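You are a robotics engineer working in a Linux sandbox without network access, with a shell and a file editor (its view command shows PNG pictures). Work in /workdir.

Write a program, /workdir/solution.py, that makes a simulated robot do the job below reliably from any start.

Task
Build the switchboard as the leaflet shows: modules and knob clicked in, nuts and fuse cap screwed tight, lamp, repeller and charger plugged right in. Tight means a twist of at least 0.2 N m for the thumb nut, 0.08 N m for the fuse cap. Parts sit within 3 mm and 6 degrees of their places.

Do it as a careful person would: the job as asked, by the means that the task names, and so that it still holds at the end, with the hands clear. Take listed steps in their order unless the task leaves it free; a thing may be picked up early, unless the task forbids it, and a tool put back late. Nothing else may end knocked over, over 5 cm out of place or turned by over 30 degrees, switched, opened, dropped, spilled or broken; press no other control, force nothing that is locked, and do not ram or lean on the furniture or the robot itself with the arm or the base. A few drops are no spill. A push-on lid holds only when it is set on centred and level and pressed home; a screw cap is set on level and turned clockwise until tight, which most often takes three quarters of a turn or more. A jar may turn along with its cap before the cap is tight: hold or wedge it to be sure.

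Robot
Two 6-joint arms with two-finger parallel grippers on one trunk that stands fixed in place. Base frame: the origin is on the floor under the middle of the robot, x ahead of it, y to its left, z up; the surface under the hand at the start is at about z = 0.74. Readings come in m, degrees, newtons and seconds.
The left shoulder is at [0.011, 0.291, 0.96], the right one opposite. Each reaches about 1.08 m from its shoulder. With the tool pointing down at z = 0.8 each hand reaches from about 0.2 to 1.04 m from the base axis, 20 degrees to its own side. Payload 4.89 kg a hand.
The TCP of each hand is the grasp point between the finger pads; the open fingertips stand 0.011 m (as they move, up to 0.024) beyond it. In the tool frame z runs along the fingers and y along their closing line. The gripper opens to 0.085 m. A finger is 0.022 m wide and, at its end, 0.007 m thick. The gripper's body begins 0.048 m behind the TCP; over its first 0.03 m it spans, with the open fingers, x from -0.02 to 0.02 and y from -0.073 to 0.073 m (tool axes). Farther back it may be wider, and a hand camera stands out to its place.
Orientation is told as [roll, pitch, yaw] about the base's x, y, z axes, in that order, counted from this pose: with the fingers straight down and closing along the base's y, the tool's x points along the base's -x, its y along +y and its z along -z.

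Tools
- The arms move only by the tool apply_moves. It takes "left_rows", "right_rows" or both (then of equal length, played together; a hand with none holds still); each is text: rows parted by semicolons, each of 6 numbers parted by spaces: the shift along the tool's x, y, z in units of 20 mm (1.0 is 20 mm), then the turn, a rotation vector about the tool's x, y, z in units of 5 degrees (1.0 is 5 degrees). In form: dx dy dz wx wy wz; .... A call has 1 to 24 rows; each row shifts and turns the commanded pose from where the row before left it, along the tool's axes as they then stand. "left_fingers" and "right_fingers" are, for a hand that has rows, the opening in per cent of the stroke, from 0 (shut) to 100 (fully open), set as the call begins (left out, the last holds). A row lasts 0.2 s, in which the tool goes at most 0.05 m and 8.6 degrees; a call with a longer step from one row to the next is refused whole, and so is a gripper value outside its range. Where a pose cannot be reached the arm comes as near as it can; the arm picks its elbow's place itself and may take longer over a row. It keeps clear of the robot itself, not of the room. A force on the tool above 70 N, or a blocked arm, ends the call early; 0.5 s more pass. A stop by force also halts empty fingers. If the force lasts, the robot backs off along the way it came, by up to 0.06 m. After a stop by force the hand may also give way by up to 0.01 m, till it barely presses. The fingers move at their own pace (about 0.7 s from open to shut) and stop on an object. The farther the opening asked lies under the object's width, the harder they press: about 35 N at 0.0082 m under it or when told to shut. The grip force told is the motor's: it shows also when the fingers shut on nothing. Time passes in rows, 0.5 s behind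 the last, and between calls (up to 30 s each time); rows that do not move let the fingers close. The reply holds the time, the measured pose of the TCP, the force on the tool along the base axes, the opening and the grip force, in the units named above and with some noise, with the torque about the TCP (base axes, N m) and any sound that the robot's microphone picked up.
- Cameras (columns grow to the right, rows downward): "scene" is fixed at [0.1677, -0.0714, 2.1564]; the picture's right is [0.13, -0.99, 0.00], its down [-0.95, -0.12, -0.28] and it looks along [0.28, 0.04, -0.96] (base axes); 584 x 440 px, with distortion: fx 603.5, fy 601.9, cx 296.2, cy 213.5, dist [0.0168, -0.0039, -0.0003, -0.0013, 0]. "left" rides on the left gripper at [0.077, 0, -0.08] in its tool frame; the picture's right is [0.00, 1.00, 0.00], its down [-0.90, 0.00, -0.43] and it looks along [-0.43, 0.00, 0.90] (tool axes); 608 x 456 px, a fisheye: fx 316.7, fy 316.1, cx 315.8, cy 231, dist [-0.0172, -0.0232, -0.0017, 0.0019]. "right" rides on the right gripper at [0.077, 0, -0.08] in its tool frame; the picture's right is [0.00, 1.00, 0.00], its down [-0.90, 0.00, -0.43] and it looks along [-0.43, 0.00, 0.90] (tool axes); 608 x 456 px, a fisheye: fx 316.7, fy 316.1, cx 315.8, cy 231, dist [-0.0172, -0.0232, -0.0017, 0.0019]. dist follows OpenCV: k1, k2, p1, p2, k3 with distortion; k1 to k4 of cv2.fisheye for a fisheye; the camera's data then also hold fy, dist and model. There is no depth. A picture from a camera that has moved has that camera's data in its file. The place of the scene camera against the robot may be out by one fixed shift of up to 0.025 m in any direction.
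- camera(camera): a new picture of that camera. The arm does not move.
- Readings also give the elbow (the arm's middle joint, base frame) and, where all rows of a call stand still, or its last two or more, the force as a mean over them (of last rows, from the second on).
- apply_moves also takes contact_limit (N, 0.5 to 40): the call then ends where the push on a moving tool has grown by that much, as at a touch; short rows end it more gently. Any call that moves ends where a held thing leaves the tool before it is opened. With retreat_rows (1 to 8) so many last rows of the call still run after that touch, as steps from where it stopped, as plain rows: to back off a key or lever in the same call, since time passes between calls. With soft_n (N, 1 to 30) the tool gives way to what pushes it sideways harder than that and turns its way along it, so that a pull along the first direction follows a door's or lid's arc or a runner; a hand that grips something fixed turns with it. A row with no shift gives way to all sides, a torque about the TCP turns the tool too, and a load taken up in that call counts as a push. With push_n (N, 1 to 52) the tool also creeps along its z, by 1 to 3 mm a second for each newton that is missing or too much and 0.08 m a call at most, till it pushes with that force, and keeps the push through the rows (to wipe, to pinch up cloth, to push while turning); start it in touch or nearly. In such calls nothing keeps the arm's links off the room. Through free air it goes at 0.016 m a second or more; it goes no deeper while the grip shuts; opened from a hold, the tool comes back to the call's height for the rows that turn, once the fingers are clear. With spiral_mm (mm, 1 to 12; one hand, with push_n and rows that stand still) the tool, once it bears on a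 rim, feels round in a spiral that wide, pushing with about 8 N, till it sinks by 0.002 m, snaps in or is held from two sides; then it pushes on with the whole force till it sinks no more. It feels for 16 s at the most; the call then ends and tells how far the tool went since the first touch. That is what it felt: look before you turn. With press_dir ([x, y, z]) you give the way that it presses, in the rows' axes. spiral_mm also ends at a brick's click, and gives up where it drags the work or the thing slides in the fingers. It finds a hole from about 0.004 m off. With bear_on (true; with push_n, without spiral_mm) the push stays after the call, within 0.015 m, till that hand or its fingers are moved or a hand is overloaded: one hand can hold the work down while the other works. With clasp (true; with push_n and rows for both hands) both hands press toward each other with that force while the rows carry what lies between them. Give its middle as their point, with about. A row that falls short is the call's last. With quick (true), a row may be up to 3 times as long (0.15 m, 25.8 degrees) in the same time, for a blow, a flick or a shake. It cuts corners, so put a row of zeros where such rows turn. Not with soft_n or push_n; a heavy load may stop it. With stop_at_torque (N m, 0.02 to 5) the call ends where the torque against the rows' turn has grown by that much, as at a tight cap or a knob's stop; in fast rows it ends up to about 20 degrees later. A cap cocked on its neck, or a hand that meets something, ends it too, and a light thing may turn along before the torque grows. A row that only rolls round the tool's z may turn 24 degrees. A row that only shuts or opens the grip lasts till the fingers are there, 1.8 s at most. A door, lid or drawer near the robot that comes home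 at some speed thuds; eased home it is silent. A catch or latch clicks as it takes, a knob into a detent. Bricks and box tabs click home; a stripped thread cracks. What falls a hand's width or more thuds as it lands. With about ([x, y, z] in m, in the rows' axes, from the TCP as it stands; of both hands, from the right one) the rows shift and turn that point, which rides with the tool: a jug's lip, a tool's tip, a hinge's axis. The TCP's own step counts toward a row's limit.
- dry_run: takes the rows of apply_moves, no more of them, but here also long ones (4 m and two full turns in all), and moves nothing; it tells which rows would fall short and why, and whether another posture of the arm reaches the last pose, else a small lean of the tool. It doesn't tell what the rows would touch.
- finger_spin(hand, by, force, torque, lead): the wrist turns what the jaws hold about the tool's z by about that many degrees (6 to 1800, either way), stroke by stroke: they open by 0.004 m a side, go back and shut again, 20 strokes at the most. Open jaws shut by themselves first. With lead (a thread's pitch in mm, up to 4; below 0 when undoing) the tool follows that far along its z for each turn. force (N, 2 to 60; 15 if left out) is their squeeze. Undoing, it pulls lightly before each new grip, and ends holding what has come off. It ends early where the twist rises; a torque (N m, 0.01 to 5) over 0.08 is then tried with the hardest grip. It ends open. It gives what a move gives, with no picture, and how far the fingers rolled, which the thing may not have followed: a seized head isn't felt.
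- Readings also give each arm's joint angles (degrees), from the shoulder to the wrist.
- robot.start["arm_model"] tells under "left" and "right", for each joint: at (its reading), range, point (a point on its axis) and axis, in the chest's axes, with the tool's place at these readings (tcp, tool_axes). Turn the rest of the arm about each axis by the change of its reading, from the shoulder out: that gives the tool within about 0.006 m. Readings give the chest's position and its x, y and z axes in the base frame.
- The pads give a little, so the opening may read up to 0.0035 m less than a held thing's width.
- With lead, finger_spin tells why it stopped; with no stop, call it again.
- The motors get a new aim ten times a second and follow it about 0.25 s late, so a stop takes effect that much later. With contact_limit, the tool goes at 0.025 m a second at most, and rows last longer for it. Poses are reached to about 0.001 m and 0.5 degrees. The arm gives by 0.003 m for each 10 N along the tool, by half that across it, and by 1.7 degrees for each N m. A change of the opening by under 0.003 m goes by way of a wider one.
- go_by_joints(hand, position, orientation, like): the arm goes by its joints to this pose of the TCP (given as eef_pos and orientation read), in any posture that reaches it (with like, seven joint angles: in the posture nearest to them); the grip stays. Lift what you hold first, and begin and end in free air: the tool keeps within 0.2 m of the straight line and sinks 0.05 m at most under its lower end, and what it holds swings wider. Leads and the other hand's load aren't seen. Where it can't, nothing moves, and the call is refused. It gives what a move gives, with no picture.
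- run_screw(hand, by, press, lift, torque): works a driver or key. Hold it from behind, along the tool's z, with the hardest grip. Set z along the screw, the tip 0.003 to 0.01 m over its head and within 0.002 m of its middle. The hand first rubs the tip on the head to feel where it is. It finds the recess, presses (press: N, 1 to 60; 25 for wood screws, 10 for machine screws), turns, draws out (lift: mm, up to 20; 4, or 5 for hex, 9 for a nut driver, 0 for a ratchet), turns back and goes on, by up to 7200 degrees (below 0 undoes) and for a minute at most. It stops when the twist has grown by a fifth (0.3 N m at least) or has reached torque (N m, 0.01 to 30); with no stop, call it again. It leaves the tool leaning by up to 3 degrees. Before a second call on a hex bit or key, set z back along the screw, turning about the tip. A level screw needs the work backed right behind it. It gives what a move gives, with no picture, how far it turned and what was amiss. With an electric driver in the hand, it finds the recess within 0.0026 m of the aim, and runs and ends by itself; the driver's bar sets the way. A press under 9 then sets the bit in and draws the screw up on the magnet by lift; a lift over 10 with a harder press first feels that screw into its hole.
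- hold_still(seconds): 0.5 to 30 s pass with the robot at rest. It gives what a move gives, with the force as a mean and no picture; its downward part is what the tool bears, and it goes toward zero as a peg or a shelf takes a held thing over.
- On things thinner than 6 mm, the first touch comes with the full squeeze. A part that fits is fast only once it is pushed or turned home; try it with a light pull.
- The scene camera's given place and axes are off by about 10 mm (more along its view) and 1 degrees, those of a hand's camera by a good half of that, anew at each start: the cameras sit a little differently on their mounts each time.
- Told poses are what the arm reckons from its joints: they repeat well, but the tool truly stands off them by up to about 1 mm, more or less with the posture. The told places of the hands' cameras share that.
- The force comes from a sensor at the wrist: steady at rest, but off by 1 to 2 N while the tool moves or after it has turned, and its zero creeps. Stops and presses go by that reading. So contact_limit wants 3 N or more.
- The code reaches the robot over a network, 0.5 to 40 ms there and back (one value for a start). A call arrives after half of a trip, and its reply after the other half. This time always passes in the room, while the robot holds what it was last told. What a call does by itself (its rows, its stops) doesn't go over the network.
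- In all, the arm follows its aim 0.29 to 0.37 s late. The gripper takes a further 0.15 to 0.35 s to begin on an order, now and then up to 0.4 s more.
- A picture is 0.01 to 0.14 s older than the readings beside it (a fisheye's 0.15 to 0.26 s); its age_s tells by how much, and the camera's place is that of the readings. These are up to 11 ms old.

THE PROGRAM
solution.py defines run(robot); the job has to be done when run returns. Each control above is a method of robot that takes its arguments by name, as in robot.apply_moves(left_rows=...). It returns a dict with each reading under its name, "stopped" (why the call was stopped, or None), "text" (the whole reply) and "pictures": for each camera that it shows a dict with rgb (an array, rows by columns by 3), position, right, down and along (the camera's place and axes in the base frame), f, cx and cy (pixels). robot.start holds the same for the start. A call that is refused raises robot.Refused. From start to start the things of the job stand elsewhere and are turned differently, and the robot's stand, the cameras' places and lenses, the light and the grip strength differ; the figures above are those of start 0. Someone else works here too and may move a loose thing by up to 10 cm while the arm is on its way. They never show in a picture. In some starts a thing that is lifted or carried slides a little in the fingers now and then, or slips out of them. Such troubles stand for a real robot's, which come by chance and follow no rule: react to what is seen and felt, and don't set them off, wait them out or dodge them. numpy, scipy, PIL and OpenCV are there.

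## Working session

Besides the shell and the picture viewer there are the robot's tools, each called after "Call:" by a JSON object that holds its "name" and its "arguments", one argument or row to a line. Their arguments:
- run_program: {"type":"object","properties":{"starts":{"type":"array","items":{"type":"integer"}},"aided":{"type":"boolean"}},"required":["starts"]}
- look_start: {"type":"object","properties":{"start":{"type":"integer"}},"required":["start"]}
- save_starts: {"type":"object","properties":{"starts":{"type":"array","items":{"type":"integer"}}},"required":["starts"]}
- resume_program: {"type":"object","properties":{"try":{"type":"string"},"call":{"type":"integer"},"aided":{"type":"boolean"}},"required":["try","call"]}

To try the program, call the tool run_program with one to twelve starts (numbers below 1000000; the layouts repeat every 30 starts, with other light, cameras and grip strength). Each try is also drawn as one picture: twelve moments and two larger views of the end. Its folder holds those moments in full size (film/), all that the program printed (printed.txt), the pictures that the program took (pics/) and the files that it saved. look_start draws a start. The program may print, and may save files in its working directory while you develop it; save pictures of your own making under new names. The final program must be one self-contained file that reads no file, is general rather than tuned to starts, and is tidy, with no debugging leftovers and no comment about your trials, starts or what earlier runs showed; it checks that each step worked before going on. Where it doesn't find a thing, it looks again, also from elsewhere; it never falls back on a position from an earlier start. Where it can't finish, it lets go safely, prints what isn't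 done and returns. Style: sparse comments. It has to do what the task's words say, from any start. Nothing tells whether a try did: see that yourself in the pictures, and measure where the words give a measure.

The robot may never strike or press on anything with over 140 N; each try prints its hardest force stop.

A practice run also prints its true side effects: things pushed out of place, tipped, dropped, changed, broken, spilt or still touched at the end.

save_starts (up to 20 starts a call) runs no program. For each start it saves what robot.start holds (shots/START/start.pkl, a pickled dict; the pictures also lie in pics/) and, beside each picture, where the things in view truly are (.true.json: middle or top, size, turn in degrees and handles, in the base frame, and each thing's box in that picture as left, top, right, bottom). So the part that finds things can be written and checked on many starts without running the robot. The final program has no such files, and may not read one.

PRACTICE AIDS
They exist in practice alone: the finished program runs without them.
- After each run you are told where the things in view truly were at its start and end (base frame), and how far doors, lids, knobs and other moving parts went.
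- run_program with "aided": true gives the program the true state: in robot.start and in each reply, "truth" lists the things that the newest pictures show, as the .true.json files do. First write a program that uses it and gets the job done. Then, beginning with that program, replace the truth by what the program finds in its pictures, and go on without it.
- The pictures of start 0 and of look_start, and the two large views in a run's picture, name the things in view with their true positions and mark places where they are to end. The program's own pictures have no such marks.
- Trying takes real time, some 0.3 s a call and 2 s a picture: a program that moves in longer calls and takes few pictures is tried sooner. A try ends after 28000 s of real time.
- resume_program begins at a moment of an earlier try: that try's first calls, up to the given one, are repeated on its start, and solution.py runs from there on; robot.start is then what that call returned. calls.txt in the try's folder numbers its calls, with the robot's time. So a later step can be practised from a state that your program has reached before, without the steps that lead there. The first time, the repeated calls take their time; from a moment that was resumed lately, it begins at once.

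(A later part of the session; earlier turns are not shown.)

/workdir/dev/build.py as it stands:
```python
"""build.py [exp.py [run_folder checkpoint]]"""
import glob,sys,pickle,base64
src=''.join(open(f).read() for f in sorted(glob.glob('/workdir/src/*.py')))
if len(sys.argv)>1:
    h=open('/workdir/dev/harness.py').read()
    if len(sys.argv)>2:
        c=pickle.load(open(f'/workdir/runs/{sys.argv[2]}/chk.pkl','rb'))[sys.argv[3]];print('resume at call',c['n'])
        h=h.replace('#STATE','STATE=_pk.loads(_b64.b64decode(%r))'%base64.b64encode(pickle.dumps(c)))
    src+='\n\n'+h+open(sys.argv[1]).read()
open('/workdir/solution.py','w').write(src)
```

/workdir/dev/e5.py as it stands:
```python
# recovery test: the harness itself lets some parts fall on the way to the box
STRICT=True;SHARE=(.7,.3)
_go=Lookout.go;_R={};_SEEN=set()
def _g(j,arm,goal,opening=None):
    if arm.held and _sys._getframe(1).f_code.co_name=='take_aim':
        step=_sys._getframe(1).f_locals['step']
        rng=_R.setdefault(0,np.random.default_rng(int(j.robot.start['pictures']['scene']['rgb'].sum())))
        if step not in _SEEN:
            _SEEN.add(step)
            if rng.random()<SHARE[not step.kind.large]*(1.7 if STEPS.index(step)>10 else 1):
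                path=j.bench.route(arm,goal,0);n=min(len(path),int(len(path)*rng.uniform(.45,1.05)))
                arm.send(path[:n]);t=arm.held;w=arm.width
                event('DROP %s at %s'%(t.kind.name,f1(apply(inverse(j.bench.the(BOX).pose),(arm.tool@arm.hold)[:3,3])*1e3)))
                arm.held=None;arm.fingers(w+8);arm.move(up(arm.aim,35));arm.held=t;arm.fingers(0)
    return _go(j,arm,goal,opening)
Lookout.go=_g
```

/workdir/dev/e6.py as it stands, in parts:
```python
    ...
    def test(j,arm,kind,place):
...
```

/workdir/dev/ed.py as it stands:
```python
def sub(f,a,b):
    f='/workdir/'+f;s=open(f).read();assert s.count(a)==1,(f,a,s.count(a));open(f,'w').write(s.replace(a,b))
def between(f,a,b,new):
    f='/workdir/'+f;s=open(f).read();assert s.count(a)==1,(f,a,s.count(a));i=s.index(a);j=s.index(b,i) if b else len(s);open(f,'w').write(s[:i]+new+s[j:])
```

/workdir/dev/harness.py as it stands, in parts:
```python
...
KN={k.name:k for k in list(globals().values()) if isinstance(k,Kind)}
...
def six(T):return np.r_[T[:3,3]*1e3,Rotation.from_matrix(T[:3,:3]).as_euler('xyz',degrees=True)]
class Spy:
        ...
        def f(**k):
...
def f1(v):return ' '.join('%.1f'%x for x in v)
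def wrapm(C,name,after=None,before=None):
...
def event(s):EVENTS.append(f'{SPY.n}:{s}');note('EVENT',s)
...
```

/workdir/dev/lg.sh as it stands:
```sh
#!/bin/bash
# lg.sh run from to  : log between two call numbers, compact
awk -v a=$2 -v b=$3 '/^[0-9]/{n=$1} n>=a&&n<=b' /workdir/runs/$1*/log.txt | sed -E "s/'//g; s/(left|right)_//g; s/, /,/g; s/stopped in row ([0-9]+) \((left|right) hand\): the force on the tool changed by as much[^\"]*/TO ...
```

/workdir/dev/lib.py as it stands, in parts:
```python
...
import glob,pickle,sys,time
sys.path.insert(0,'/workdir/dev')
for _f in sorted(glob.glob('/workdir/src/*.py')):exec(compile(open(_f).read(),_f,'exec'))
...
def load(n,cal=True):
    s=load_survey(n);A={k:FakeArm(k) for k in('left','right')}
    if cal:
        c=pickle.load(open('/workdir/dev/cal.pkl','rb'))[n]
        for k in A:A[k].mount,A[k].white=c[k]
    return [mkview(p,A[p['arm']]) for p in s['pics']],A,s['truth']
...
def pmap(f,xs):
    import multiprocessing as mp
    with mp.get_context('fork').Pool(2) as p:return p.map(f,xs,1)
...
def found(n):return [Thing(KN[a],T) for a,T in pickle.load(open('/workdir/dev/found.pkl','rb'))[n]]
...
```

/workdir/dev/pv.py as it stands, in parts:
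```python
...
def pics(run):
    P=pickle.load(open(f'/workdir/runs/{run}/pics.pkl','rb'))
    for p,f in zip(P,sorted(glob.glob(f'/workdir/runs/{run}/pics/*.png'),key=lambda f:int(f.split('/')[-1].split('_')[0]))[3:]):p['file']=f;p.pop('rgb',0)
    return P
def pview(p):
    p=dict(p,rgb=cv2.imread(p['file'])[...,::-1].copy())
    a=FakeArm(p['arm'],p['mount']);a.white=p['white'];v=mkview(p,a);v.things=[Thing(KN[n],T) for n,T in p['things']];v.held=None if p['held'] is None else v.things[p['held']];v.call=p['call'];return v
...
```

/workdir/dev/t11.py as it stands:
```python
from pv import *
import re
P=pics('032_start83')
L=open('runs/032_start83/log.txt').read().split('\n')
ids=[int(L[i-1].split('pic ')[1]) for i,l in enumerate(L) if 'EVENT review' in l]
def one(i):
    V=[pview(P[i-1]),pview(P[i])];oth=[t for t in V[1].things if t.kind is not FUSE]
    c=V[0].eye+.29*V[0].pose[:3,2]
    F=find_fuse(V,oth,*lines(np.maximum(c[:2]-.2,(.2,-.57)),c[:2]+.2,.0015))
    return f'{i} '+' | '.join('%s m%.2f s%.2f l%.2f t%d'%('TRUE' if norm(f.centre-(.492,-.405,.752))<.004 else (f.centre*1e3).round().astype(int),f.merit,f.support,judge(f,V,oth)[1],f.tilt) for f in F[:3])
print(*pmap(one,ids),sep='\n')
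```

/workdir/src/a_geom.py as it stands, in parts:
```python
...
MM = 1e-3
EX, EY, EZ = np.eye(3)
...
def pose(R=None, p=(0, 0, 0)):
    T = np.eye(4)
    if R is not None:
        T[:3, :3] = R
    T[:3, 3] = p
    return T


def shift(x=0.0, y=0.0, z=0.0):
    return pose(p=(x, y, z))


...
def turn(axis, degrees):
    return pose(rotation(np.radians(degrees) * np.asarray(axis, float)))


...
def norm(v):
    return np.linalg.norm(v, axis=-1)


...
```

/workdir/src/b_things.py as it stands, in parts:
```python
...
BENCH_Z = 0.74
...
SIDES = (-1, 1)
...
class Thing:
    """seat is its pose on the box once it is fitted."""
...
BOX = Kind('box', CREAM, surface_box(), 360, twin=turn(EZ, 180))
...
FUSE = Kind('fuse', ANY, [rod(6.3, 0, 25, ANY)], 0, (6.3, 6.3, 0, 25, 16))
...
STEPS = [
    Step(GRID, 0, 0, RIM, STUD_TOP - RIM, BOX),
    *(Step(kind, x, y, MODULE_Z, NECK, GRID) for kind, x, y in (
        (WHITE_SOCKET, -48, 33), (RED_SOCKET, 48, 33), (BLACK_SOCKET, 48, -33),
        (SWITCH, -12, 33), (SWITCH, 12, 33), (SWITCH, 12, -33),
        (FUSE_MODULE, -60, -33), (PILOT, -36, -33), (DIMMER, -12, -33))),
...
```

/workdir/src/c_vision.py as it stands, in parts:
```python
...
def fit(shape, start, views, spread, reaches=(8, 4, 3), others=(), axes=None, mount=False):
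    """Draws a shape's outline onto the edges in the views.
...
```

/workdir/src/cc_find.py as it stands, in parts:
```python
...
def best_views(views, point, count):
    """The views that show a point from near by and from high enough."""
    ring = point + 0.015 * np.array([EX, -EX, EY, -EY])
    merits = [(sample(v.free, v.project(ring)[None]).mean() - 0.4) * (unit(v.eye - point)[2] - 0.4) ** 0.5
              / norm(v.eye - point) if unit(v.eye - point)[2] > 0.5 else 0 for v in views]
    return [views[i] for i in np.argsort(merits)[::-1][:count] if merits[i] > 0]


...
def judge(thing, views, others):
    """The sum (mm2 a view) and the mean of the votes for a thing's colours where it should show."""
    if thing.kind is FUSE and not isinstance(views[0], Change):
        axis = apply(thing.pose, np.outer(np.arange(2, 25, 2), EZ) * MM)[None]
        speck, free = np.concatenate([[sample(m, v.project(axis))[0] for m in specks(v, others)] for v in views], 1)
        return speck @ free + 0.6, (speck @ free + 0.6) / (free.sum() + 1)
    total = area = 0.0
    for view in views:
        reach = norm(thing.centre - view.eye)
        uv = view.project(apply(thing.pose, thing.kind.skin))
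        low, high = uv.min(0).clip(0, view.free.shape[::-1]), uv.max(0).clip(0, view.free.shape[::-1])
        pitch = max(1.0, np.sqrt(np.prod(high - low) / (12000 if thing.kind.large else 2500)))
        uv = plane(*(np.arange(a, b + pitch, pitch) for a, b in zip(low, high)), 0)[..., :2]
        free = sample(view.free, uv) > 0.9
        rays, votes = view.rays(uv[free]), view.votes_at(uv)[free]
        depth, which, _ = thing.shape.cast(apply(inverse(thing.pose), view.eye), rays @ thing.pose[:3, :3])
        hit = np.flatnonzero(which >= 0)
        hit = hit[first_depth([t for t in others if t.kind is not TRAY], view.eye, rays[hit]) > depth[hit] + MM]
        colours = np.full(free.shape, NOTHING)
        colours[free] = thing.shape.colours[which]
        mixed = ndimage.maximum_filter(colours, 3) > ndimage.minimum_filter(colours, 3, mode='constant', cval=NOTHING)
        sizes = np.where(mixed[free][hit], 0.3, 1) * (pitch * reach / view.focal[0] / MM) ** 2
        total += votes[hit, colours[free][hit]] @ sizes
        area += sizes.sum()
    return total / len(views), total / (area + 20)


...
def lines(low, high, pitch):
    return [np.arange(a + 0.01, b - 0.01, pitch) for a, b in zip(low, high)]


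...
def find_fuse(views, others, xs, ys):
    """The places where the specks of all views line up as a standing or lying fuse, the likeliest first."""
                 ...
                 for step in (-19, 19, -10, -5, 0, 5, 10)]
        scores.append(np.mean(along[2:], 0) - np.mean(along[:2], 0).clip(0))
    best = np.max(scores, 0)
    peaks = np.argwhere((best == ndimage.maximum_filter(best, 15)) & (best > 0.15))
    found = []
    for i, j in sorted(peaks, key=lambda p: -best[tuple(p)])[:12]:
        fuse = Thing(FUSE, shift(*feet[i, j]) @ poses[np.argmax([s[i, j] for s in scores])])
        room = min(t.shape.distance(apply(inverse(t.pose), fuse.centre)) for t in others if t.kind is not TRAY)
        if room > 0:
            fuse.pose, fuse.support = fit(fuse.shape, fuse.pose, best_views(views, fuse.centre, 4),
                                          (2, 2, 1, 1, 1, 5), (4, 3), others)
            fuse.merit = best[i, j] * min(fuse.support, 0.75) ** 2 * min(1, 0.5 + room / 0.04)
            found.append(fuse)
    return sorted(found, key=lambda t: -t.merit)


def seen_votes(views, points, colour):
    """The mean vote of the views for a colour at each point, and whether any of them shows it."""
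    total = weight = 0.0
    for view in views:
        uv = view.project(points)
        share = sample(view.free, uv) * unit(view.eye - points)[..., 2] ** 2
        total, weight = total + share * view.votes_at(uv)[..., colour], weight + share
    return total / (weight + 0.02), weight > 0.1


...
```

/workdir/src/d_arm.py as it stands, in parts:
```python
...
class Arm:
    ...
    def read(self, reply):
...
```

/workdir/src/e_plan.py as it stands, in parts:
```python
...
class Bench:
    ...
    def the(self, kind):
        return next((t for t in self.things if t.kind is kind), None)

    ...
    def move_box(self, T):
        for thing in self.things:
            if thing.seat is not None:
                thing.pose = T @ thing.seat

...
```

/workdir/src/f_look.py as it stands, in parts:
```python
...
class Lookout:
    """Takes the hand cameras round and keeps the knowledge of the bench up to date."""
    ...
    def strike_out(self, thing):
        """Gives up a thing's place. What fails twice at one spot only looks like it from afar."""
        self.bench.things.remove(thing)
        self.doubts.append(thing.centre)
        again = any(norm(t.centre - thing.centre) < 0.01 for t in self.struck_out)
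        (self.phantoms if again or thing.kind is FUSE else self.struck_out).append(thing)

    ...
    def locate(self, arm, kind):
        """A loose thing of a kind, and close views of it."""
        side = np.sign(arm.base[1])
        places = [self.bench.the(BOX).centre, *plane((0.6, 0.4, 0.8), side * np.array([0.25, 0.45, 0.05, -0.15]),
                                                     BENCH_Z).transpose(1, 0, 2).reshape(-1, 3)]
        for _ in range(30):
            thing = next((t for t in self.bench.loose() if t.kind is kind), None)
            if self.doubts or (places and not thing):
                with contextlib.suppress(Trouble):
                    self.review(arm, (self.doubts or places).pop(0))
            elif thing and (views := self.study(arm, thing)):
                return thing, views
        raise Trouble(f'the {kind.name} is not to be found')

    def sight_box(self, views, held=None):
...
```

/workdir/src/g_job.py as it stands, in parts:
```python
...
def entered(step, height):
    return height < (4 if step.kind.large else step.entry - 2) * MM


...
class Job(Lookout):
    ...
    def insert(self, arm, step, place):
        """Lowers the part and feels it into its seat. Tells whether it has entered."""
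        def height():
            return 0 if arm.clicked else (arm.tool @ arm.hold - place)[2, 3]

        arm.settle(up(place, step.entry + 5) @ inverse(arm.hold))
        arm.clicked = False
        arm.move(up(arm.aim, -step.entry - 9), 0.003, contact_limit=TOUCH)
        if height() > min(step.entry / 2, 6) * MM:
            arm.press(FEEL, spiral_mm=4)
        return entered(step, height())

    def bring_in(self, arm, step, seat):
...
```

```bash
cd /workdir && cat > /tmp/e.py <<'E'
import sys;sys.path.insert(0,'/workdir/dev')
from ed import *
F='src/cc_find.py'
sub(F,"return speck @ free + 0.6, (speck @ free + 0.6) / (free.sum() + 1)",
"""total = speck.clip(0, 0.5) @ free * 2 + 0.6 * (thing.foot > BENCH_Z + 12 * MM)
        return total, total / (free.sum() + 1)""")
between(F,"""        if room > 0:
""","def seen_votes","""        if room > 0:
            seen = best_views(views, fuse.centre, 4)
            fuse.pose, support = fit(fuse.shape, fuse.pose, seen, (2, 2, 1, 1, 1, 5), (4, 3), others)
            if fuse.tilt > 45:  # a long edge fits as well further along
                support -= 0.6 * max(fit(fuse.shape, fuse.pose @ shift(z=s * 0.025), seen, [0.3] * 6, [3], others)[1]
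                                     for s in SIDES)
            fuse.merit = best[i, j] * np.clip(support, 0, 0.75) ** 2 * min(1, 0.5 + room / 0.04)
            found.append(fuse)
    return sorted((t for t in found if t.merit > 0.03), key=lambda t: -t.merit)


""")
sub('src/f_look.py',"if again or thing.kind is FUSE else","if again else")
sub('src/f_look.py',"""                return thing, views
        raise""","""                return thing, views
        self.phantoms.clear()
        raise""")
E
python /tmp/e.py; sed -i "s/f.merit,f.support,/f.merit,0,/" dev/t11.py; python dev/t11.py; cat dev/tfind.py | head -40; grep -l find_fuse dev/*.py
```

```text
115 TRUE m0.19 s0.00 l0.83 t0 | [ 486 -278  743] m0.04 s0.00 l0.01 t89 | [ 486 -325  743] m0.03 s0.00 l0.19 t90
119 TRUE m0.18 s0.00 l0.64 t0 | [ 487 -143  743] m0.04 s0.00 l0.25 t90 | [ 554 -403  752] m0.03 s0.00 l0.50 t0
123 TRUE m0.18 s0.00 l0.84 t0
127 [ 488 -400  759] m0.08 s0.00 l0.67 t0
131 
139 [ 777 -133  761] m0.05 s0.00 l0.16 t0
143 
147 [609 196 751] m0.05 s0.00 l0.32 t0
151 
155 
159 
163 [482 206 754] m0.03 s0.00 l0.34 t0
167 [479 252 752] m0.05 s0.00 l0.29 t0 | [583 197 752] m0.04 s0.00 l0.19 t1 | [548 197 752] m0.04 s0.00 l0.13 t0
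171 [629 194 752] m0.06 s0.00 l0.38 t2 | [481 205 754] m0.04 s0.00 l0.58 t1 | [616 194 752] m0.04 s0.00 l0.40 t1
175 [627 195 752] m0.03 s0.00 l0.04 t0
179 [479 201 753] m0.03 s0.00 l0.21 t1
183 
185 TRUE m0.17 s0.00 l0.73 t1 | [ 738 -402  761] m0.05 s0.00 l0.45 t0 | [ 479 -283  753] m0.03 s0.00 l0.19 t0
189 TRUE m0.18 s0.00 l0.83 t1 | [ 743 -399  743] m0.04 s0.00 l0.12 t90 | [ 769 -397  742] m0.03 s0.00 l0.10 t89
193 
197 TRUE m0.21 s0.00 l0.76 t0 | [ 705 -400  752] m0.03 s0.00 l0.14 t0
from lib import *
PARTS=[WHITE_SOCKET,RED_SOCKET,BLACK_SOCKET,SWITCH,SWITCH,SWITCH,FUSE_MODULE,PILOT,DIMMER,NUT,NUT,KNOB,CAP,CHARGER,REPELLER,LAMP]
NM={BOX:'surface box',GRID:'module grid',COVER:'cover plate',SWITCH:'switch module',PILOT:'pilot module',DIMMER:'dimmer module',FUSE_MODULE:'fuse module',NUT:'thumb nut',CAP:'fuse cap',WHITE_SOCKET:'socket module',RED_SOCKET:'socket module',BLACK_SOCKET:'socket module',FUSE:'cartridge fuse'}
def one(n):
    V,A,tr=load(n);o=room(tr);t0=time.time();L=[v for v in V if v.tag=='lsurvey'];R=[v for v in V if v.tag=='rsurvey']
    lo=(.3,-.57+o[1]);hi=(1.02+o[0],.5)
    th=find([BOX,COVER,GRID],L,[],lo,hi);t1=time.time()
    th+=find([TRAY],R,th,lo,hi);t2=time.time()
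    th.append(find_leaflet(L,[]))
    th+=find(PARTS,R,th,lo,hi);t3=time.time();msg=[]
    for k in set(PARTS+[BOX,COVER,GRID,TRAY]):
        if sum(t.kind is k for t in th)<max(1,PARTS.count(k)):msg.append('MISSING '+k.name)
    for t in th:
        c=[q for q in tr if q['name']==NM.get(t.kind)];tilt=angle(t.pose[:3,2],EZ)
        if c:
            q=min(c,key=lambda q:norm(q['centre']-t.centre));d=(t.centre-q['centre'])*1e3;dy=wrap(heading(t.pose[:3,0])-q['yaw'],t.kind.period) if t.kind.period and tilt<45 else 0
            if norm(d)>3 or abs(tilt-q['tilt'])>5 or abs(dy)>3:msg.append(f"{t.kind.name} d={d.round(0)} tilt {tilt:.0f}/{q['tilt']} dyaw {dy:.0f}")
        if t.kind is TRAY and abs(heading(t.pose[:3,0]))>2:msg.append('tray '+str(six(t.pose)))
        if t.kind is not LEAFLET and (t.support<.5 or t.likeness<.6):msg.append(f'({t.kind.name} s{t.support:.2f} l{t.likeness:.2f})')
    print(n,'%.0f %.0f %.0f'%(t1-t0,t2-t1,t3-t2),'; '.join(msg))
    return [(t.kind.name,t.pose) for t in th]
if __name__=='__main__':
    ns=[int(a) for a in sys.argv[1:]] or range(30);colour_table()
    r=pmap(one,ns)
    if len(ns)==30:pickle.dump(r,open('dev/found.pkl','wb'))
dev/t11.py
dev/t4.py
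dev/t5.py
```

```bash
cd /workdir && cat > dev/t12.py <<'E'
from pv import *
def one(r):
    P=pics(r);k=next(i for i,p in enumerate(P) if len(p['things'])>5);th=[Thing(KN[n],T) for n,T in P[k]['things']]
    m=next(p for p in P[k:] if p['arm']=='right') if any(p['arm']=='right' for p in P[k:]) else None
    if not m:return r
    V=[pview(dict(p,mount=m['mount'],white=m['white'])) for p in P[7:13]];oth=[t for t in th if t.kind is not FUSE];f0=next(t for t in th if t.kind is FUSE)
    lo,hi=pickle.load(open(f'runs/{r}/chk.pkl','rb'))['end']['lim']
    F=find_fuse(V,oth,*lines(lo,hi,.0015))
    return r[9:]+':'+','.join('%s%.2f'%('T'*int(norm(f.centre-f0.centre)<.004),f.merit) for f in F[:2])
print(*pmap(one,[f.split('/')[1] for f in sorted(glob.glob('runs/028*/pics.pkl')+glob.glob('runs/03*/pics.pkl'))]))
E
python dev/t12.py; dev/lg.sh 032_start73 392 440 230 | grep -v "soft_n\|take_aim\|CHK"
```

```text
31:T0.16,0.09 32:T0.17,0.07 37:T0.25,0.08 38:T0.21,0.09 39:T0.23,0.05 40:T0.19,0.06 44:T0.25,0.07 45:T0.20,0.08 48:T0.26,0.07 49:T0.25,0.06 51:T0.22,0.06 52:T0.25,0.11 11:T0.24,0.09 16:T0.23,0.09 3:T0.22,0.09 4:T0.25,0.04 5:T0.25,0.09 56:T0.27,0.05 57:T0.30,0.08 6:T0.18,0.08 32:T0.18,0.07 49:T0.25,0.07 54:T0.27,0.07 33:T0.20,0.03 34:T0.25,0.08 36:T0.22,0.10 73:T0.25,0.09 76:T0.21,0.07 77:T0.20,0.07 80:T0.23,0.08 83:T0.17,0.08
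392 t947 r {fingers: 43.38,rows: 15} p[ 411.2 -237.7 805.9] o[-0.3,0.3,58.2] F[-0.2,1.6,1.4] M[-0.23,0.01,-0.06] w37.6 g0.0 
393 pic 111
# refine grip thumb nut [111] -0.1 0.2 -0.1 1.3 2.0 0.3 s0.79 l0.74
# refine grip thumb nut [109,110,111,111] -0.3 0.4 -0.3 1.4 2.7 2.6 s0.80 l0.75
397 t952 r {contact_limit: 6,rows: 2} p[ 411.4 -237.4 769.6] o[-0.3,0.3,58.2] F[0.1,-0.3,0.3] M[0.05,0.02,0.01] w37.6 g0.2 
398 t954 r {fingers: 0.0,rows: 3} p[ 411.4 -237.4 769.5] o[-0.3,0.3,58.2] F[0.1,-0.2,0.3] M[0.02,0.03,0.01] w25.1 g37.7 
399 t956 r {rows: 4} p[ 410.9 -237.6 799.7] o[-0.2,0.3,58.2] F[0.1,0.0,-1.0] M[0.0,-0.01,0.0] w25.1 g37.5 
400 t960 r {rows: 18} p[549.5 72.8 858. ] o[0.0,0.3,28.2] F[0.1,-1.1,-1.8] M[0.16,-0.02,0.03] w25.1 g38.4 
401 pic 112
# fit check_hold [112] 2.2 0.0 0.2 -0.0 -0.0 0.0 s0.72
# fit check_hold [112] -0.0 -0.1 -3.0 0.1 -0.1 -0.0 s0.74
# fit check_hold [112] -0.2 -0.0 2.9 -0.0 -1.9 0.0 s0.78
# fit sight_box [112] -0.4 0.5 0.4 0.0 0.0 -0.1 s0.74
# at 0.6 -2.3 22.1 0.1 0.1 0.1
# at 0.3 0.5 14.4 0.1 0.1 0.1
404 t964 r {contact_limit: 4,rows: 7} p[550.3 75.1 847. ] o[-0.1,0.4,28.2] F[-0.6,-0.5,0.1] M[-0.05,0.06,0.01] w25.1 g38.4 ["TOUCH3"]
# at 0.1 0.1 11.0 -0.1 0.0 0.1
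405 t970 r {push_n: 8,spiral_mm: 4,rows: 5} p[549.5 74.8 843.4] o[-0.3,0.4,28.2] F[0.2,-0.8,1.0] M[-0.02,0.1,0.01] w25.1 g37.4 [went: [-0.0007,-0.0001,-0.0031],stopped in row 5 (right hand): it sank and bears again,or is held from
# at -0.3 -0.7 7.4 -0.2 -0.2 0.1
# insert False -0.3 -0.7 7.4 -0.2 -0.2 0.1
# EVENT no entry thumb nut
406 t971 r {rows: 4} p[548.9 74.5 873.3] o[-0.3,0.3,28.2] F[0.3,0.1,-0.7] M[-0.01,0.04,0.0] w25.1 g37.6 
# at -0.6 -1.2 37.3 -0.1 -0.2 0.1
407 t973 r {rows: 5} p[550.6 76. 857.3] o[-0.3,0.3,28.2] F[0.0,0.0,-0.5] M[0.0,-0.02,-0.01] w25.1 g37.7 
# at -0.0 1.0 21.3 -0.1 -0.2 0.1
408 pic 113
# fit check_hold [113] -0.1 -0.1 0.1 -0.0 -0.0 0.0 s0.71
# fit check_hold [113] 0.1 0.1 -0.2 0.0 0.0 -0.0 s0.70
# fit check_hold [113] -1.3 -0.0 1.7 0.0 0.6 -0.0 s0.73
# fit sight_box [113] 0.3 -0.2 -0.1 0.0 0.0 0.0 s0.74
# at 0.1 1.3 21.4 -0.1 -0.2 0.1
# at -0.2 -0.8 13.7 0.1 0.2 0.1
# at 0.2 -0.1 14.2 -0.0 -0.1 -0.3
412 t978 r {contact_limit: 4,rows: 7} p[549.6 74.5 843.5] o[-0.1,0.3,27.8] F[0.2,0.1,1.1] M[-0.06,0.09,0.01] w25.1 g37.6 ["TOUCH5"]
# at -0.1 -0.5 7.5 0.0 -0.1 -0.3
413 t984 r {push_n: 8,spiral_mm: 4,rows: 5} p[549.4 74.4 843.4] o[-0.1,-0.3,27.7] F[0.2,0.9,0.6] M[-0.03,0.05,-0.03] w25.1 g36.9 [went: [-0.0002,-0.0002,-0.0001],stopped in row 5 (right hand): it sank and bears again,or is held fr
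# at -0.1 -0.4 7.4 0.5 -0.4 -0.4
# insert False -0.1 -0.4 7.4 0.5 -0.4 -0.4
# EVENT no entry thumb nut
414 t986 r {rows: 4} p[549.2 74.1 873.9] o[0.0,-0.3,27.8] F[0.5,0.0,-0.6] M[0.01,0.07,0.01] w25.1 g37.9 
# at -0.1 -0.7 37.9 0.6 -0.3 -0.3
415 t987 r {rows: 5} p[550.2 74.2 856.3] o[-0.1,0.2,27.8] F[0.1,0.1,0.3] M[-0.03,0.04,0.03] w25.1 g37.4 
# at 0.6 -0.4 20.3 0.1 -0.1 -0.3
416 pic 114
# fit check_hold [114] -0.0 0.0 0.1 -0.0 -0.0 0.0 s0.73
# fit check_hold [114] 0.1 0.1 -0.3 0.0 -0.0 -0.0 s0.74
# fit check_hold [114] -2.2 -0.0 2.5 -0.0 -1.9 -0.0 s0.79
# fit sight_box [114] 0.2 -0.3 -0.1 0.0 0.0 -0.1 s0.74
# at -0.0 -0.1 20.4 0.1 -0.1 -0.1
# at -0.3 0.1 14.3 0.1 -0.1 0.4
# at -0.4 -0.0 14.3 -0.3 0.4 -0.2
420 t992 r {contact_limit: 4,rows: 7} p[550.5 73.7 843.6] o[0.3,0.9,27.8] F[0.0,0.3,0.8] M[0.0,0.02,-0.01] w25.1 g38.0 ["TOUCH5"]
# at 0.1 -0.7 7.7 -0.3 0.6 -0.2
421 t998 r {push_n: 8,spiral_mm: 4,rows: 5} p[550.3 73.3 843.5] o[0.4,0.2,27.8] F[-0.1,0.0,0.4] M[0.05,-0.03,0.0] w25.1 g38.5 [went: [-0.0003,-0.0005,-0.0001],stopped in row 5 (right hand): it sank and bears again,or is held from 
# at 0.2 -0.8 7.5 0.4 0.3 -0.1
# insert False 0.2 -0.8 7.5 0.4 0.3 -0.1
# EVENT no entry thumb nut
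# EVENT TROUBLE the thumb nut does not go in
422 t999 r {rows: 4} p[550.2 73.5 873.8] o[0.4,0.3,27.8] F[-0.2,0.4,-0.7] M[-0.05,-0.03,-0.01] w25.1 g38.0 
# at 0.0 -0.7 37.8 0.3 0.3 -0.2
423 t1004 r {rows: 20} p[ 621.7 -335.9 794. ] o[-0.1,0.4,-0.1] F[-0.1,-0.7,-1.7] M[0.13,-0.04,0.02] w25.1 g38.0 
# at 277.4 -309.3 -42.2 -0.1 -0.0 -28.0
424 t1006 r {contact_limit: 3.5,rows: 8} p[ 621.8 -335.7 780.6] o[-0.1,0.4,-0.1] F[-0.1,-0.2,1.1] M[0.07,-0.01,-0.01] w25.1 g38.0 ["TOUCH7"]
# at 277.4 -309.0 -55.6 -0.1 -0.0 -28.0
425 t1008 r {fingers: 36.46,rows: 3} p[ 621.8 -335.7 780.6] o[-0.1,0.4,-0.1] F[0.2,-0.1,0.4] M[0.04,0.0,0.0] w31.2 g0.1 
427 t1011 r {rows: 7} p[ 621.3 -335.7 835.5] o[-0.1,0.4,-0.1] F[0.1,-0.2,-0.8] M[0.02,0.02,0.0] w31.2 g0.0 
# STEP 12 thumb nut
428 t1014 r {fingers: 100.0,rows: 11} p[ 613.3 -345.3 847.8] o[0.0,-4.6,53.6] F[-0.7,2.3,2.0] M[-0.37,-0.01,-0.07] w85.1 g0.1 
429 pic 115
430 t1017 r {fingers: 100.0,rows: 16} p[ 609.9 -329. 847.7] o[0.2,-4.5,-36.5] F[0.1,-1.4,-2.3] M[0.17,-0.01,0.05] w85.1 g0.0 
431 pic 116
# refine study thumb nut [115,116] 0.7 1.5 -1.5 1.9 1.4 -3.2 s0.77 l0.78
# study thumb nut 621.4 -335.8 748.2 0.0 -0.0 -2.1
# plan (cost 0.02 lean 0 w25 slack 6/3,0.0 0.0 31.0 180.0 0.0 -150.0,549.1 73.0 805.1 -0.0 0.0 -2.1)
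432 t1022 r {fingers: 43.38,rows: 14} p[ 621.4 -335.9 814. ] o[-0.2,0.2,27.8] F[-0.2,1.3,1.2] M[-0.23,0.02,-0.05] w37.6 g0.1 
433 pic 117
# refine grip thumb nut [117] -0.1 -0.8 0.1 0.8 -0.5 -2.5 s0.75 l0.70
# refine grip thumb nut [115,116,117,117] 0.1 -0.2 -0.1 1.7 -0.8 -3.0 s0.76 l0.76
437 t1028 r {contact_limit: 6,rows: 2} p[ 621.3 -337. 778.9] o[0.1,-0.1,27.8] F[-0.3,-0.5,0.1] M[0.1,-0.04,0.0] w37.6 g0.0 
438 t1029 r {fingers: 0.0,rows: 3} p[ 621.2 -337. 778.8] o[0.1,-0.1,27.8] F[-0.3,-0.2,0.3] M[0.04,-0.05,-0.01] w25.1 g37.9 
439 t1031 r {rows: 4} p[ 621.3 -336.8 808.6] o[0.1,-0.1,27.8] F[0.0,0.3,-1.0] M[-0.02,0.01,-0.03] w25.1 g37.9 
440 t1036 r {rows: 20} p[547.8 73. 855.8] o[0.1,-0.1,27.8] F[0.1,-0.3,-0.4] M[0.06,0.03,-0.01] w25.1 g37.7 
```

```bash
cd /workdir && sed -i 's/if t.merit > 0.03), key/if t.merit > 0.06), key/' src/cc_find.py && cat > dev/ins.py <<'E'
import glob,re,sys,collections,numpy as np
D=collections.defaultdict(list)
for f in sorted(sum((glob.glob(f'runs/{r}_*/log.txt') for r in sys.argv[2:]),[])):
    L=open(f).read().split('\n');step=None
    for i,l in enumerate(L):
        if l.startswith('# STEP'):step=l[7:].strip().split(' ',1)[1]
        if l.startswith('#  insert'):
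            sp='spiral' in L[i-2];z=float(L[i-1].split()[4]);z0=float(L[i-3].split()[4]) if sp else z
            D[step].append((z0,z,'' if 'True' in l else '!'+f.split('/')[1][1:].replace('start','')))
for k,v in D.items():
    if re.search(sys.argv[1],k):print(k,' '.join((f'{a}>{b}' if a!=b else f'{a}')+c for a,b,c in sorted(v)))
E
python dev/ins.py 'nut|cap|fuse$|knob|charger|grid|cover' 028 029 030 031 032
```

```text
grid -0.5 -0.5 -0.4 -0.4 -0.4 -0.3 -0.2 -0.2 -0.2 -0.2 -0.2 -0.2 -0.1 -0.1 -0.1 -0.1 -0.1 0.0 0.0 0.0 -0.0 0.0 0.1 0.1 0.2 0.2 0.3 0.4 0.4 0.4 0.4 0.4 0.4 0.4 0.4 0.5 0.6 0.6 0.8 0.8 0.8 0.9 0.9 15.4>-2.8
cover -0.9 -0.5 -0.3 -0.2 -0.2 -0.1 -0.1 -0.1 0.0 -0.0 0.1 0.2 0.2 0.2 0.3 0.4 0.5 0.7 0.8 1.3 10.6>-0.2 10.8>-0.4 10.9>-0.2 11.1>0.3 11.2>0.6 11.7>0.1 11.8>0.3 15.0>0.1 16.0>-0.6
thumb nut 4.4 4.5 4.8>4.6 4.9>4.7 4.9>4.8 5.0>4.7 5.1>4.6 5.1>4.8 5.2>3.9 5.2>5.1 5.2>5.1 5.3>4.9 5.3>5.2 5.4>4.9 5.4>5.1 5.4>5.1 5.6>5.3 5.6>5.5 5.8>5.5 5.8>5.6 5.8>5.6 5.9>5.7 5.9>5.8 6.0>5.3 6.0>5.7 6.1>6.0 6.2>4.6 6.2>5.5 6.3>5.2 6.3>6.0 6.3>6.0 6.4>6.3 6.7>6.6 6.9>3.2 7.1>5.6 7.1>6.9 7.2>4.9 7.2>4.9 7.3>6.7 7.5>7.4!32_73 7.7>7.5!32_73 7.8>4.2 8.0>4.6 8.1>5.7 8.2>5.8 8.3>5.1 8.3>5.3 8.4>4.7 8.8>5.9 8.8>6.0 8.9>5.9 9.0>5.3 9.6>6.4 9.6>7.0!32_76 9.7>6.4 10.1>10.2!29_53 10.4>7.2!32_76 10.4!29_53 10.5>6.4 10.7>7.3!32_34 11.0>7.4!32_73
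fuse -1.0 -0.8 -0.8 -0.6 -0.5 -0.5 -0.4 -0.4 -0.2 -0.1 -0.1 -0.0 0.0 0.2 9.1>-0.9 10.0>-1.1 10.1>0.1 10.3>-0.5 10.3>-0.3 10.5>-0.2 10.9>0.1 11.0>0.5 11.5>0.6 14.8>3.3
knob -0.5 -0.3 -0.3 -0.2 -0.1 0.0 0.1 0.4 0.6 0.7 0.7 0.8 0.9 0.9 1.0 1.2 1.5 2.2 7.4>-1.2 9.7>0.0 9.9>-0.4 10.8>0.4 10.8>0.9 12.8>1.7
fuse cap 4.4 4.9 5.0 5.0 5.0 5.0 5.2 5.2 5.3 5.4 5.5 5.5 5.6 5.6 5.6 5.8 5.8 5.9 6.0 6.1>5.4 6.1>5.5 6.2>6.4 6.3>5.8
charger -0.6 3.2 5.4 10.1>1.0 10.3>1.7 10.7>1.7 11.9>-0.5 11.9>0.7 13.2>2.0 13.4>-1.0 13.6>2.1 13.9>-0.3 14.0>2.6 14.3>-0.4 15.3>1.6 15.7>4.6 15.9>5.3 16.0>5.3 16.4>2.1 16.5>6.4 16.7>4.2 16.8>4.4 16.8>4.9 17.1>4.5 17.4>4.9
```

```bash
cd /workdir && grep -h "spiral_mm" runs/0{28,29,30,31,32}_*/log.txt | sed -E "s/.*(stopped in row [0-9]+ \([a-z]+ hand\): )//" | cut -c1-140 | sort | uniq -c | sort -rn | head; grep -h -B3 "insert False" runs/0{28,29,30,31}_*/log.txt | sed -E 's/.*(went since the first touch)//' | cut -c1-150
```

```text
    352 it sank and bears again, or is held from two sides; the commanded pose is now the measured one']
      1 606 t1162 r  {'push_n': 8, 'press_dir': [0.29, 0.0, 0.96], 'spiral_mm': 4, 'right_rows': 5} p[672.9  33.1 845.3] o[-0.4, -16.7, -34.1] F[-8.
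      1 538 t1400 r  {'push_n': 8, 'press_dir': [-0.01, 0.0, 1.0], 'spiral_mm': 4, 'right_rows': 5} p[398.5  43.  857.1] o[0.5, 0.4, 41.7] F[-5.0, 3
      1 495 t1282 r  {'push_n': 8, 'press_dir': [0.01, 0.0, 1.0], 'spiral_mm': 4, 'right_rows': 5} p[530.3  94.3 855.2] o[-0.9, -0.1, 44.5] F[3.7, -
      1 452 t1189 r  {'push_n': 8, 'press_dir': [0.01, 0.0, 1.0], 'spiral_mm': 4, 'right_rows': 5} p[531.9  93.1 850.2] o[0.2, -0.4, 43.8] F[-0.7, 2
      1 438 t1099 r  {'push_n': 8, 'press_dir': [0.01, 0.01, 1.0], 'spiral_mm': 4, 'right_rows': 5} p[551.6  -8.8 842.7] o[-0.1, -0.3, 3.5] F[-1.6, 
      1 430 t1074 r  {'push_n': 8, 'press_dir': [0.0, 0.0, 1.0], 'spiral_mm': 4, 'right_rows': 5} p[550.4  -6.7 842.7] o[-0.3, -0.2, 2.9] F[1.0, -1.
      1 423 t1050 r  {'push_n': 8, 'press_dir': [0.0, 0.01, 1.0], 'spiral_mm': 4, 'right_rows': 5} p[550.6  -5.  842.9] o[0.0, -0.5, 4.7] F[0.2, -1.
      1 406 t1148 r  {'push_n': 8, 'press_dir': [0.34, 0.0, 0.94], 'spiral_mm': 4, 'right_rows': 5} p[634.5  90.4 847.1] o[-0.3, -19.6, 29.2] F[-5.0
      1 402 t1146 r  {'push_n': 8, 'press_dir': [-0.17, -0.0, 0.99], 'spiral_mm': 4, 'right_rows': 5} p[499.2 104.7 846.9] o[0.0, 9.8, 34.2] F[0.0, 
#    at -0.7 -0.2 22.2 -0.3 -0.0 -0.2
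: [0.0004, 0.0003, 0.0]']
#    at -0.4 -0.4 22.1 -0.1 -0.0 -0.4
#  insert False  -0.4 -0.4 22.1 -0.1 -0.0 -0.4
--
#    at 0.2 -0.7 22.5 -0.3 0.1 0.2
: [0.0003, 0.0005, -0.0001]']
#    at 0.7 -1.1 22.4 -0.2 -0.1 -0.3
#  insert False  0.7 -1.1 22.4 -0.2 -0.1 -0.3
--
#    at 0.2 0.1 22.3 -0.1 -0.0 -0.2
: [-0.0004, 0.001, 0.0]']
#    at 1.2 0.4 22.4 -0.2 -0.0 -0.4
#  insert False  1.2 0.4 22.4 -0.2 -0.0 -0.4
--
#    at -0.2 -0.5 22.1 -0.2 0.2 0.1
: [-0.0004, 0.0004, 0.0]']
#    at 0.2 -0.1 21.9 -0.1 0.2 0.0
#  insert False  0.2 -0.1 21.9 -0.1 0.2 0.0
--
#    at 0.4 0.6 22.1 0.3 0.3 -0.0
: [0.0003, 0.0005, 0.0]']
#    at 0.8 0.1 21.9 0.1 0.4 -0.1
#  insert False  0.8 0.1 21.9 0.1 0.4 -0.1
--
#    at 0.3 0.5 23.1 0.2 -0.1 0.0
: [0.0007, 0.0001, 0.0]']
#    at 0.2 -0.6 22.7 -0.2 -0.2 -0.2
#  insert False  0.2 -0.6 22.7 -0.2 -0.2 -0.2
--
#    at 0.2 0.5 22.6 0.1 -0.1 0.1
: [0.0007, 0.0004, 0.0]']
#    at 0.5 -0.6 22.5 -0.3 -0.1 -0.3
#  insert False  0.5 -0.6 22.5 -0.3 -0.1 -0.3
--
#    at -0.1 0.2 22.6 -0.1 -0.1 0.0
: [0.0006, 0.0002, 0.0]']
#    at -0.0 -0.5 22.4 -0.4 0.1 -0.2
#  insert False  -0.0 -0.5 22.4 -0.4 0.1 -0.2
--
#    at -0.7 -0.2 22.6 -0.1 -0.3 0.1
: [0.0009, 0.0006, 0.0]']
#    at -0.1 -1.2 22.5 -0.1 -0.3 -0.2
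#  insert False  -0.1 -1.2 22.5 -0.1 -0.3 -0.2
--
#    at 0.1 0.3 22.0 -0.1 0.1 -0.3
: [-0.0003, 0.0007, 0.0]']
#    at 0.7 0.0 21.8 -0.4 0.1 -0.2
#  insert False  0.7 0.0 21.8 -0.4 0.1 -0.2
--
#    at 0.4 0.6 22.5 0.1 0.1 0.2
: [-0.0004, 0.0002, 0.0]']
#    at 1.0 0.7 22.3 -0.3 -0.2 -0.2
#  insert False  1.0 0.7 22.3 -0.3 -0.2 -0.2
--
#    at 0.3 0.1 22.2 -0.0 -0.1 -0.0
: [0.0007, 0.0002, 0.0]']
#    at 0.3 -0.8 22.1 -0.3 -0.1 -0.3
#  insert False  0.3 -0.8 22.1 -0.3 -0.1 -0.3
--
#    at -0.3 -0.2 22.9 -0.1 0.0 -0.0
: [0.0005, 0.0004, 0.0]']
#    at 0.1 -0.7 22.7 -0.1 0.0 -0.0
#  insert False  0.1 -0.7 22.7 -0.1 0.0 -0.0
--
#    at 0.0 0.1 23.0 -0.1 0.2 0.3
: [0.0008, 0.0008, 0.0]']
#    at 0.8 -0.8 22.6 -0.1 0.1 -0.4
#  insert False  0.8 -0.8 22.6 -0.1 0.1 -0.4
--
#    at -0.3 -0.4 22.6 -0.0 0.2 -0.3
: [-0.0002, 0.0008, 0.0]']
#    at 0.5 -0.3 22.5 -0.0 0.2 -0.3
#  insert False  0.5 -0.3 22.5 -0.0 0.2 -0.3
--
#    at -0.5 -0.1 22.7 0.1 0.1 0.1
: [0.0002, 0.0004, 0.0]']
#    at 0.0 -0.6 22.5 -0.2 -0.0 -0.1
#  insert False  0.0 -0.6 22.5 -0.2 -0.0 -0.1
--
#    at 0.0 -0.0 22.6 -0.1 -0.2 0.1
: [0.0005, 0.0006, 0.0]']
#    at 0.9 -0.7 22.5 -0.2 -0.3 -0.3
#  insert False  0.9 -0.7 22.5 -0.2 -0.3 -0.3
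--
#    at -0.7 0.2 22.9 0.0 0.3 -0.2
: [-0.0002, 0.0006, 0.0]']
#    at 0.5 0.3 22.8 -0.2 0.3 -0.5
#  insert False  0.5 0.3 22.8 -0.2 0.3 -0.5
--
#    at -0.6 -0.0 22.8 0.2 0.2 0.1
: [-0.0005, 0.0008, 0.0]']
#    at 0.4 0.4 22.5 -0.2 0.1 -0.5
#  insert False  0.4 0.4 22.5 -0.2 0.1 -0.5
--
#    at -0.3 -0.0 22.1 -0.3 0.0 -0.3
: [-0.0003, 0.0007, 0.0]']
#    at 0.4 0.4 22.1 -0.2 0.2 -0.4
#  insert False  0.4 0.4 22.1 -0.2 0.2 -0.4
--
#    at 0.2 -0.5 22.9 -0.0 -0.3 -0.0
: [-0.0003, 0.0004, 0.0]']
#    at 0.3 -0.3 22.8 -0.1 0.1 -0.6
#  insert False  0.3 -0.3 22.8 -0.1 0.1 -0.6
--
#    at -0.3 -0.2 22.3 -0.0 0.1 -0.2
: [-0.0003, 0.0034, 0.0]']
#    at 3.3 -0.3 22.5 -0.3 -0.2 1.0
#  insert False  3.3 -0.3 22.5 -0.3 -0.2 1.0
--
#    at 0.2 0.7 22.9 0.1 -0.0 -0.3
: [-0.0004, 0.0009, 0.0]']
#    at 1.0 0.7 22.7 -0.1 0.1 -0.5
#  insert False  1.0 0.7 22.7 -0.1 0.1 -0.5
--
#    at -0.5 0.0 22.6 -0.3 0.1 -0.2
: [0.0005, 0.0002, 0.0]']
#    at -0.2 -0.5 22.5 -0.3 -0.1 -0.1
#  insert False  -0.2 -0.5 22.5 -0.3 -0.1 -0.1
--
#    at 0.1 0.3 10.4 0.4 0.0 -0.1
: [-0.0005, 0.0022, 0.0]', 'stopped in row 5 (right hand): it sank and bears again, or is held from two sides; the commanded pose is now the measured 
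#    at -1.9 0.3 10.4 -0.6 -0.6 -0.2
#  insert False  -1.9 0.3 10.4 -0.6 -0.6 -0.2
--
#    at 0.3 0.3 10.1 0.0 0.1 -0.1
: [-0.0007, 0.0021, 0.0002]', 'stopped in row 5 (right hand): it sank and bears again, or is held from two sides; the commanded pose is now the measur
#    at -1.5 0.3 10.2 -0.4 -0.4 -0.3
#  insert False  -1.5 0.3 10.2 -0.4 -0.4 -0.3
```

```bash
cd /workdir && cat > /tmp/e.py <<'E'
import sys;sys.path.insert(0,'/workdir/dev')
from ed import *
sub('src/g_job.py',"""        return entered(step, height())
""","""        guided = 'two sides' in (arm.reply['stopped'] or '')
        return entered(step, height() - guided * 1.5 * MM)
""")
E
python /tmp/e.py; cat dev/e5.py > dev/e8.py; cat >> dev/e8.py <<'E'
SHARE=(.5,.2)
# the box seems to have been moved once
_go2=Lookout.go;_B={}
def _take(j,arm,step,seat,trust):
    rng=_B.setdefault('r',np.random.default_rng(int(j.robot.start['pictures']['left']['rgb'].sum())))
    if STEPS.index(step)==_B.setdefault('k',int(rng.integers(0,19))) and not _B.get('d'):
        _B['d']=1;c=j.bench.the(BOX);a=rng.uniform(0,6.3);d=rng.uniform(.015,.08)*np.array([np.cos(a),np.sin(a),0])
        event('SHIFT '+f1(d*1e3));j.bench.move_box(shift(*d)@c.pose@turn(EZ,rng.uniform(-15,15)))
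wrapm(Job,'take_aim',before=_take)
wrapm(Lookout,'find_box',lambda r,j,a:event('refound '+f1(six(j.bench.the(BOX).pose)[[0,1,5]])))
E
python dev/build.py dev/e8.py
```

```text
(no output)
```

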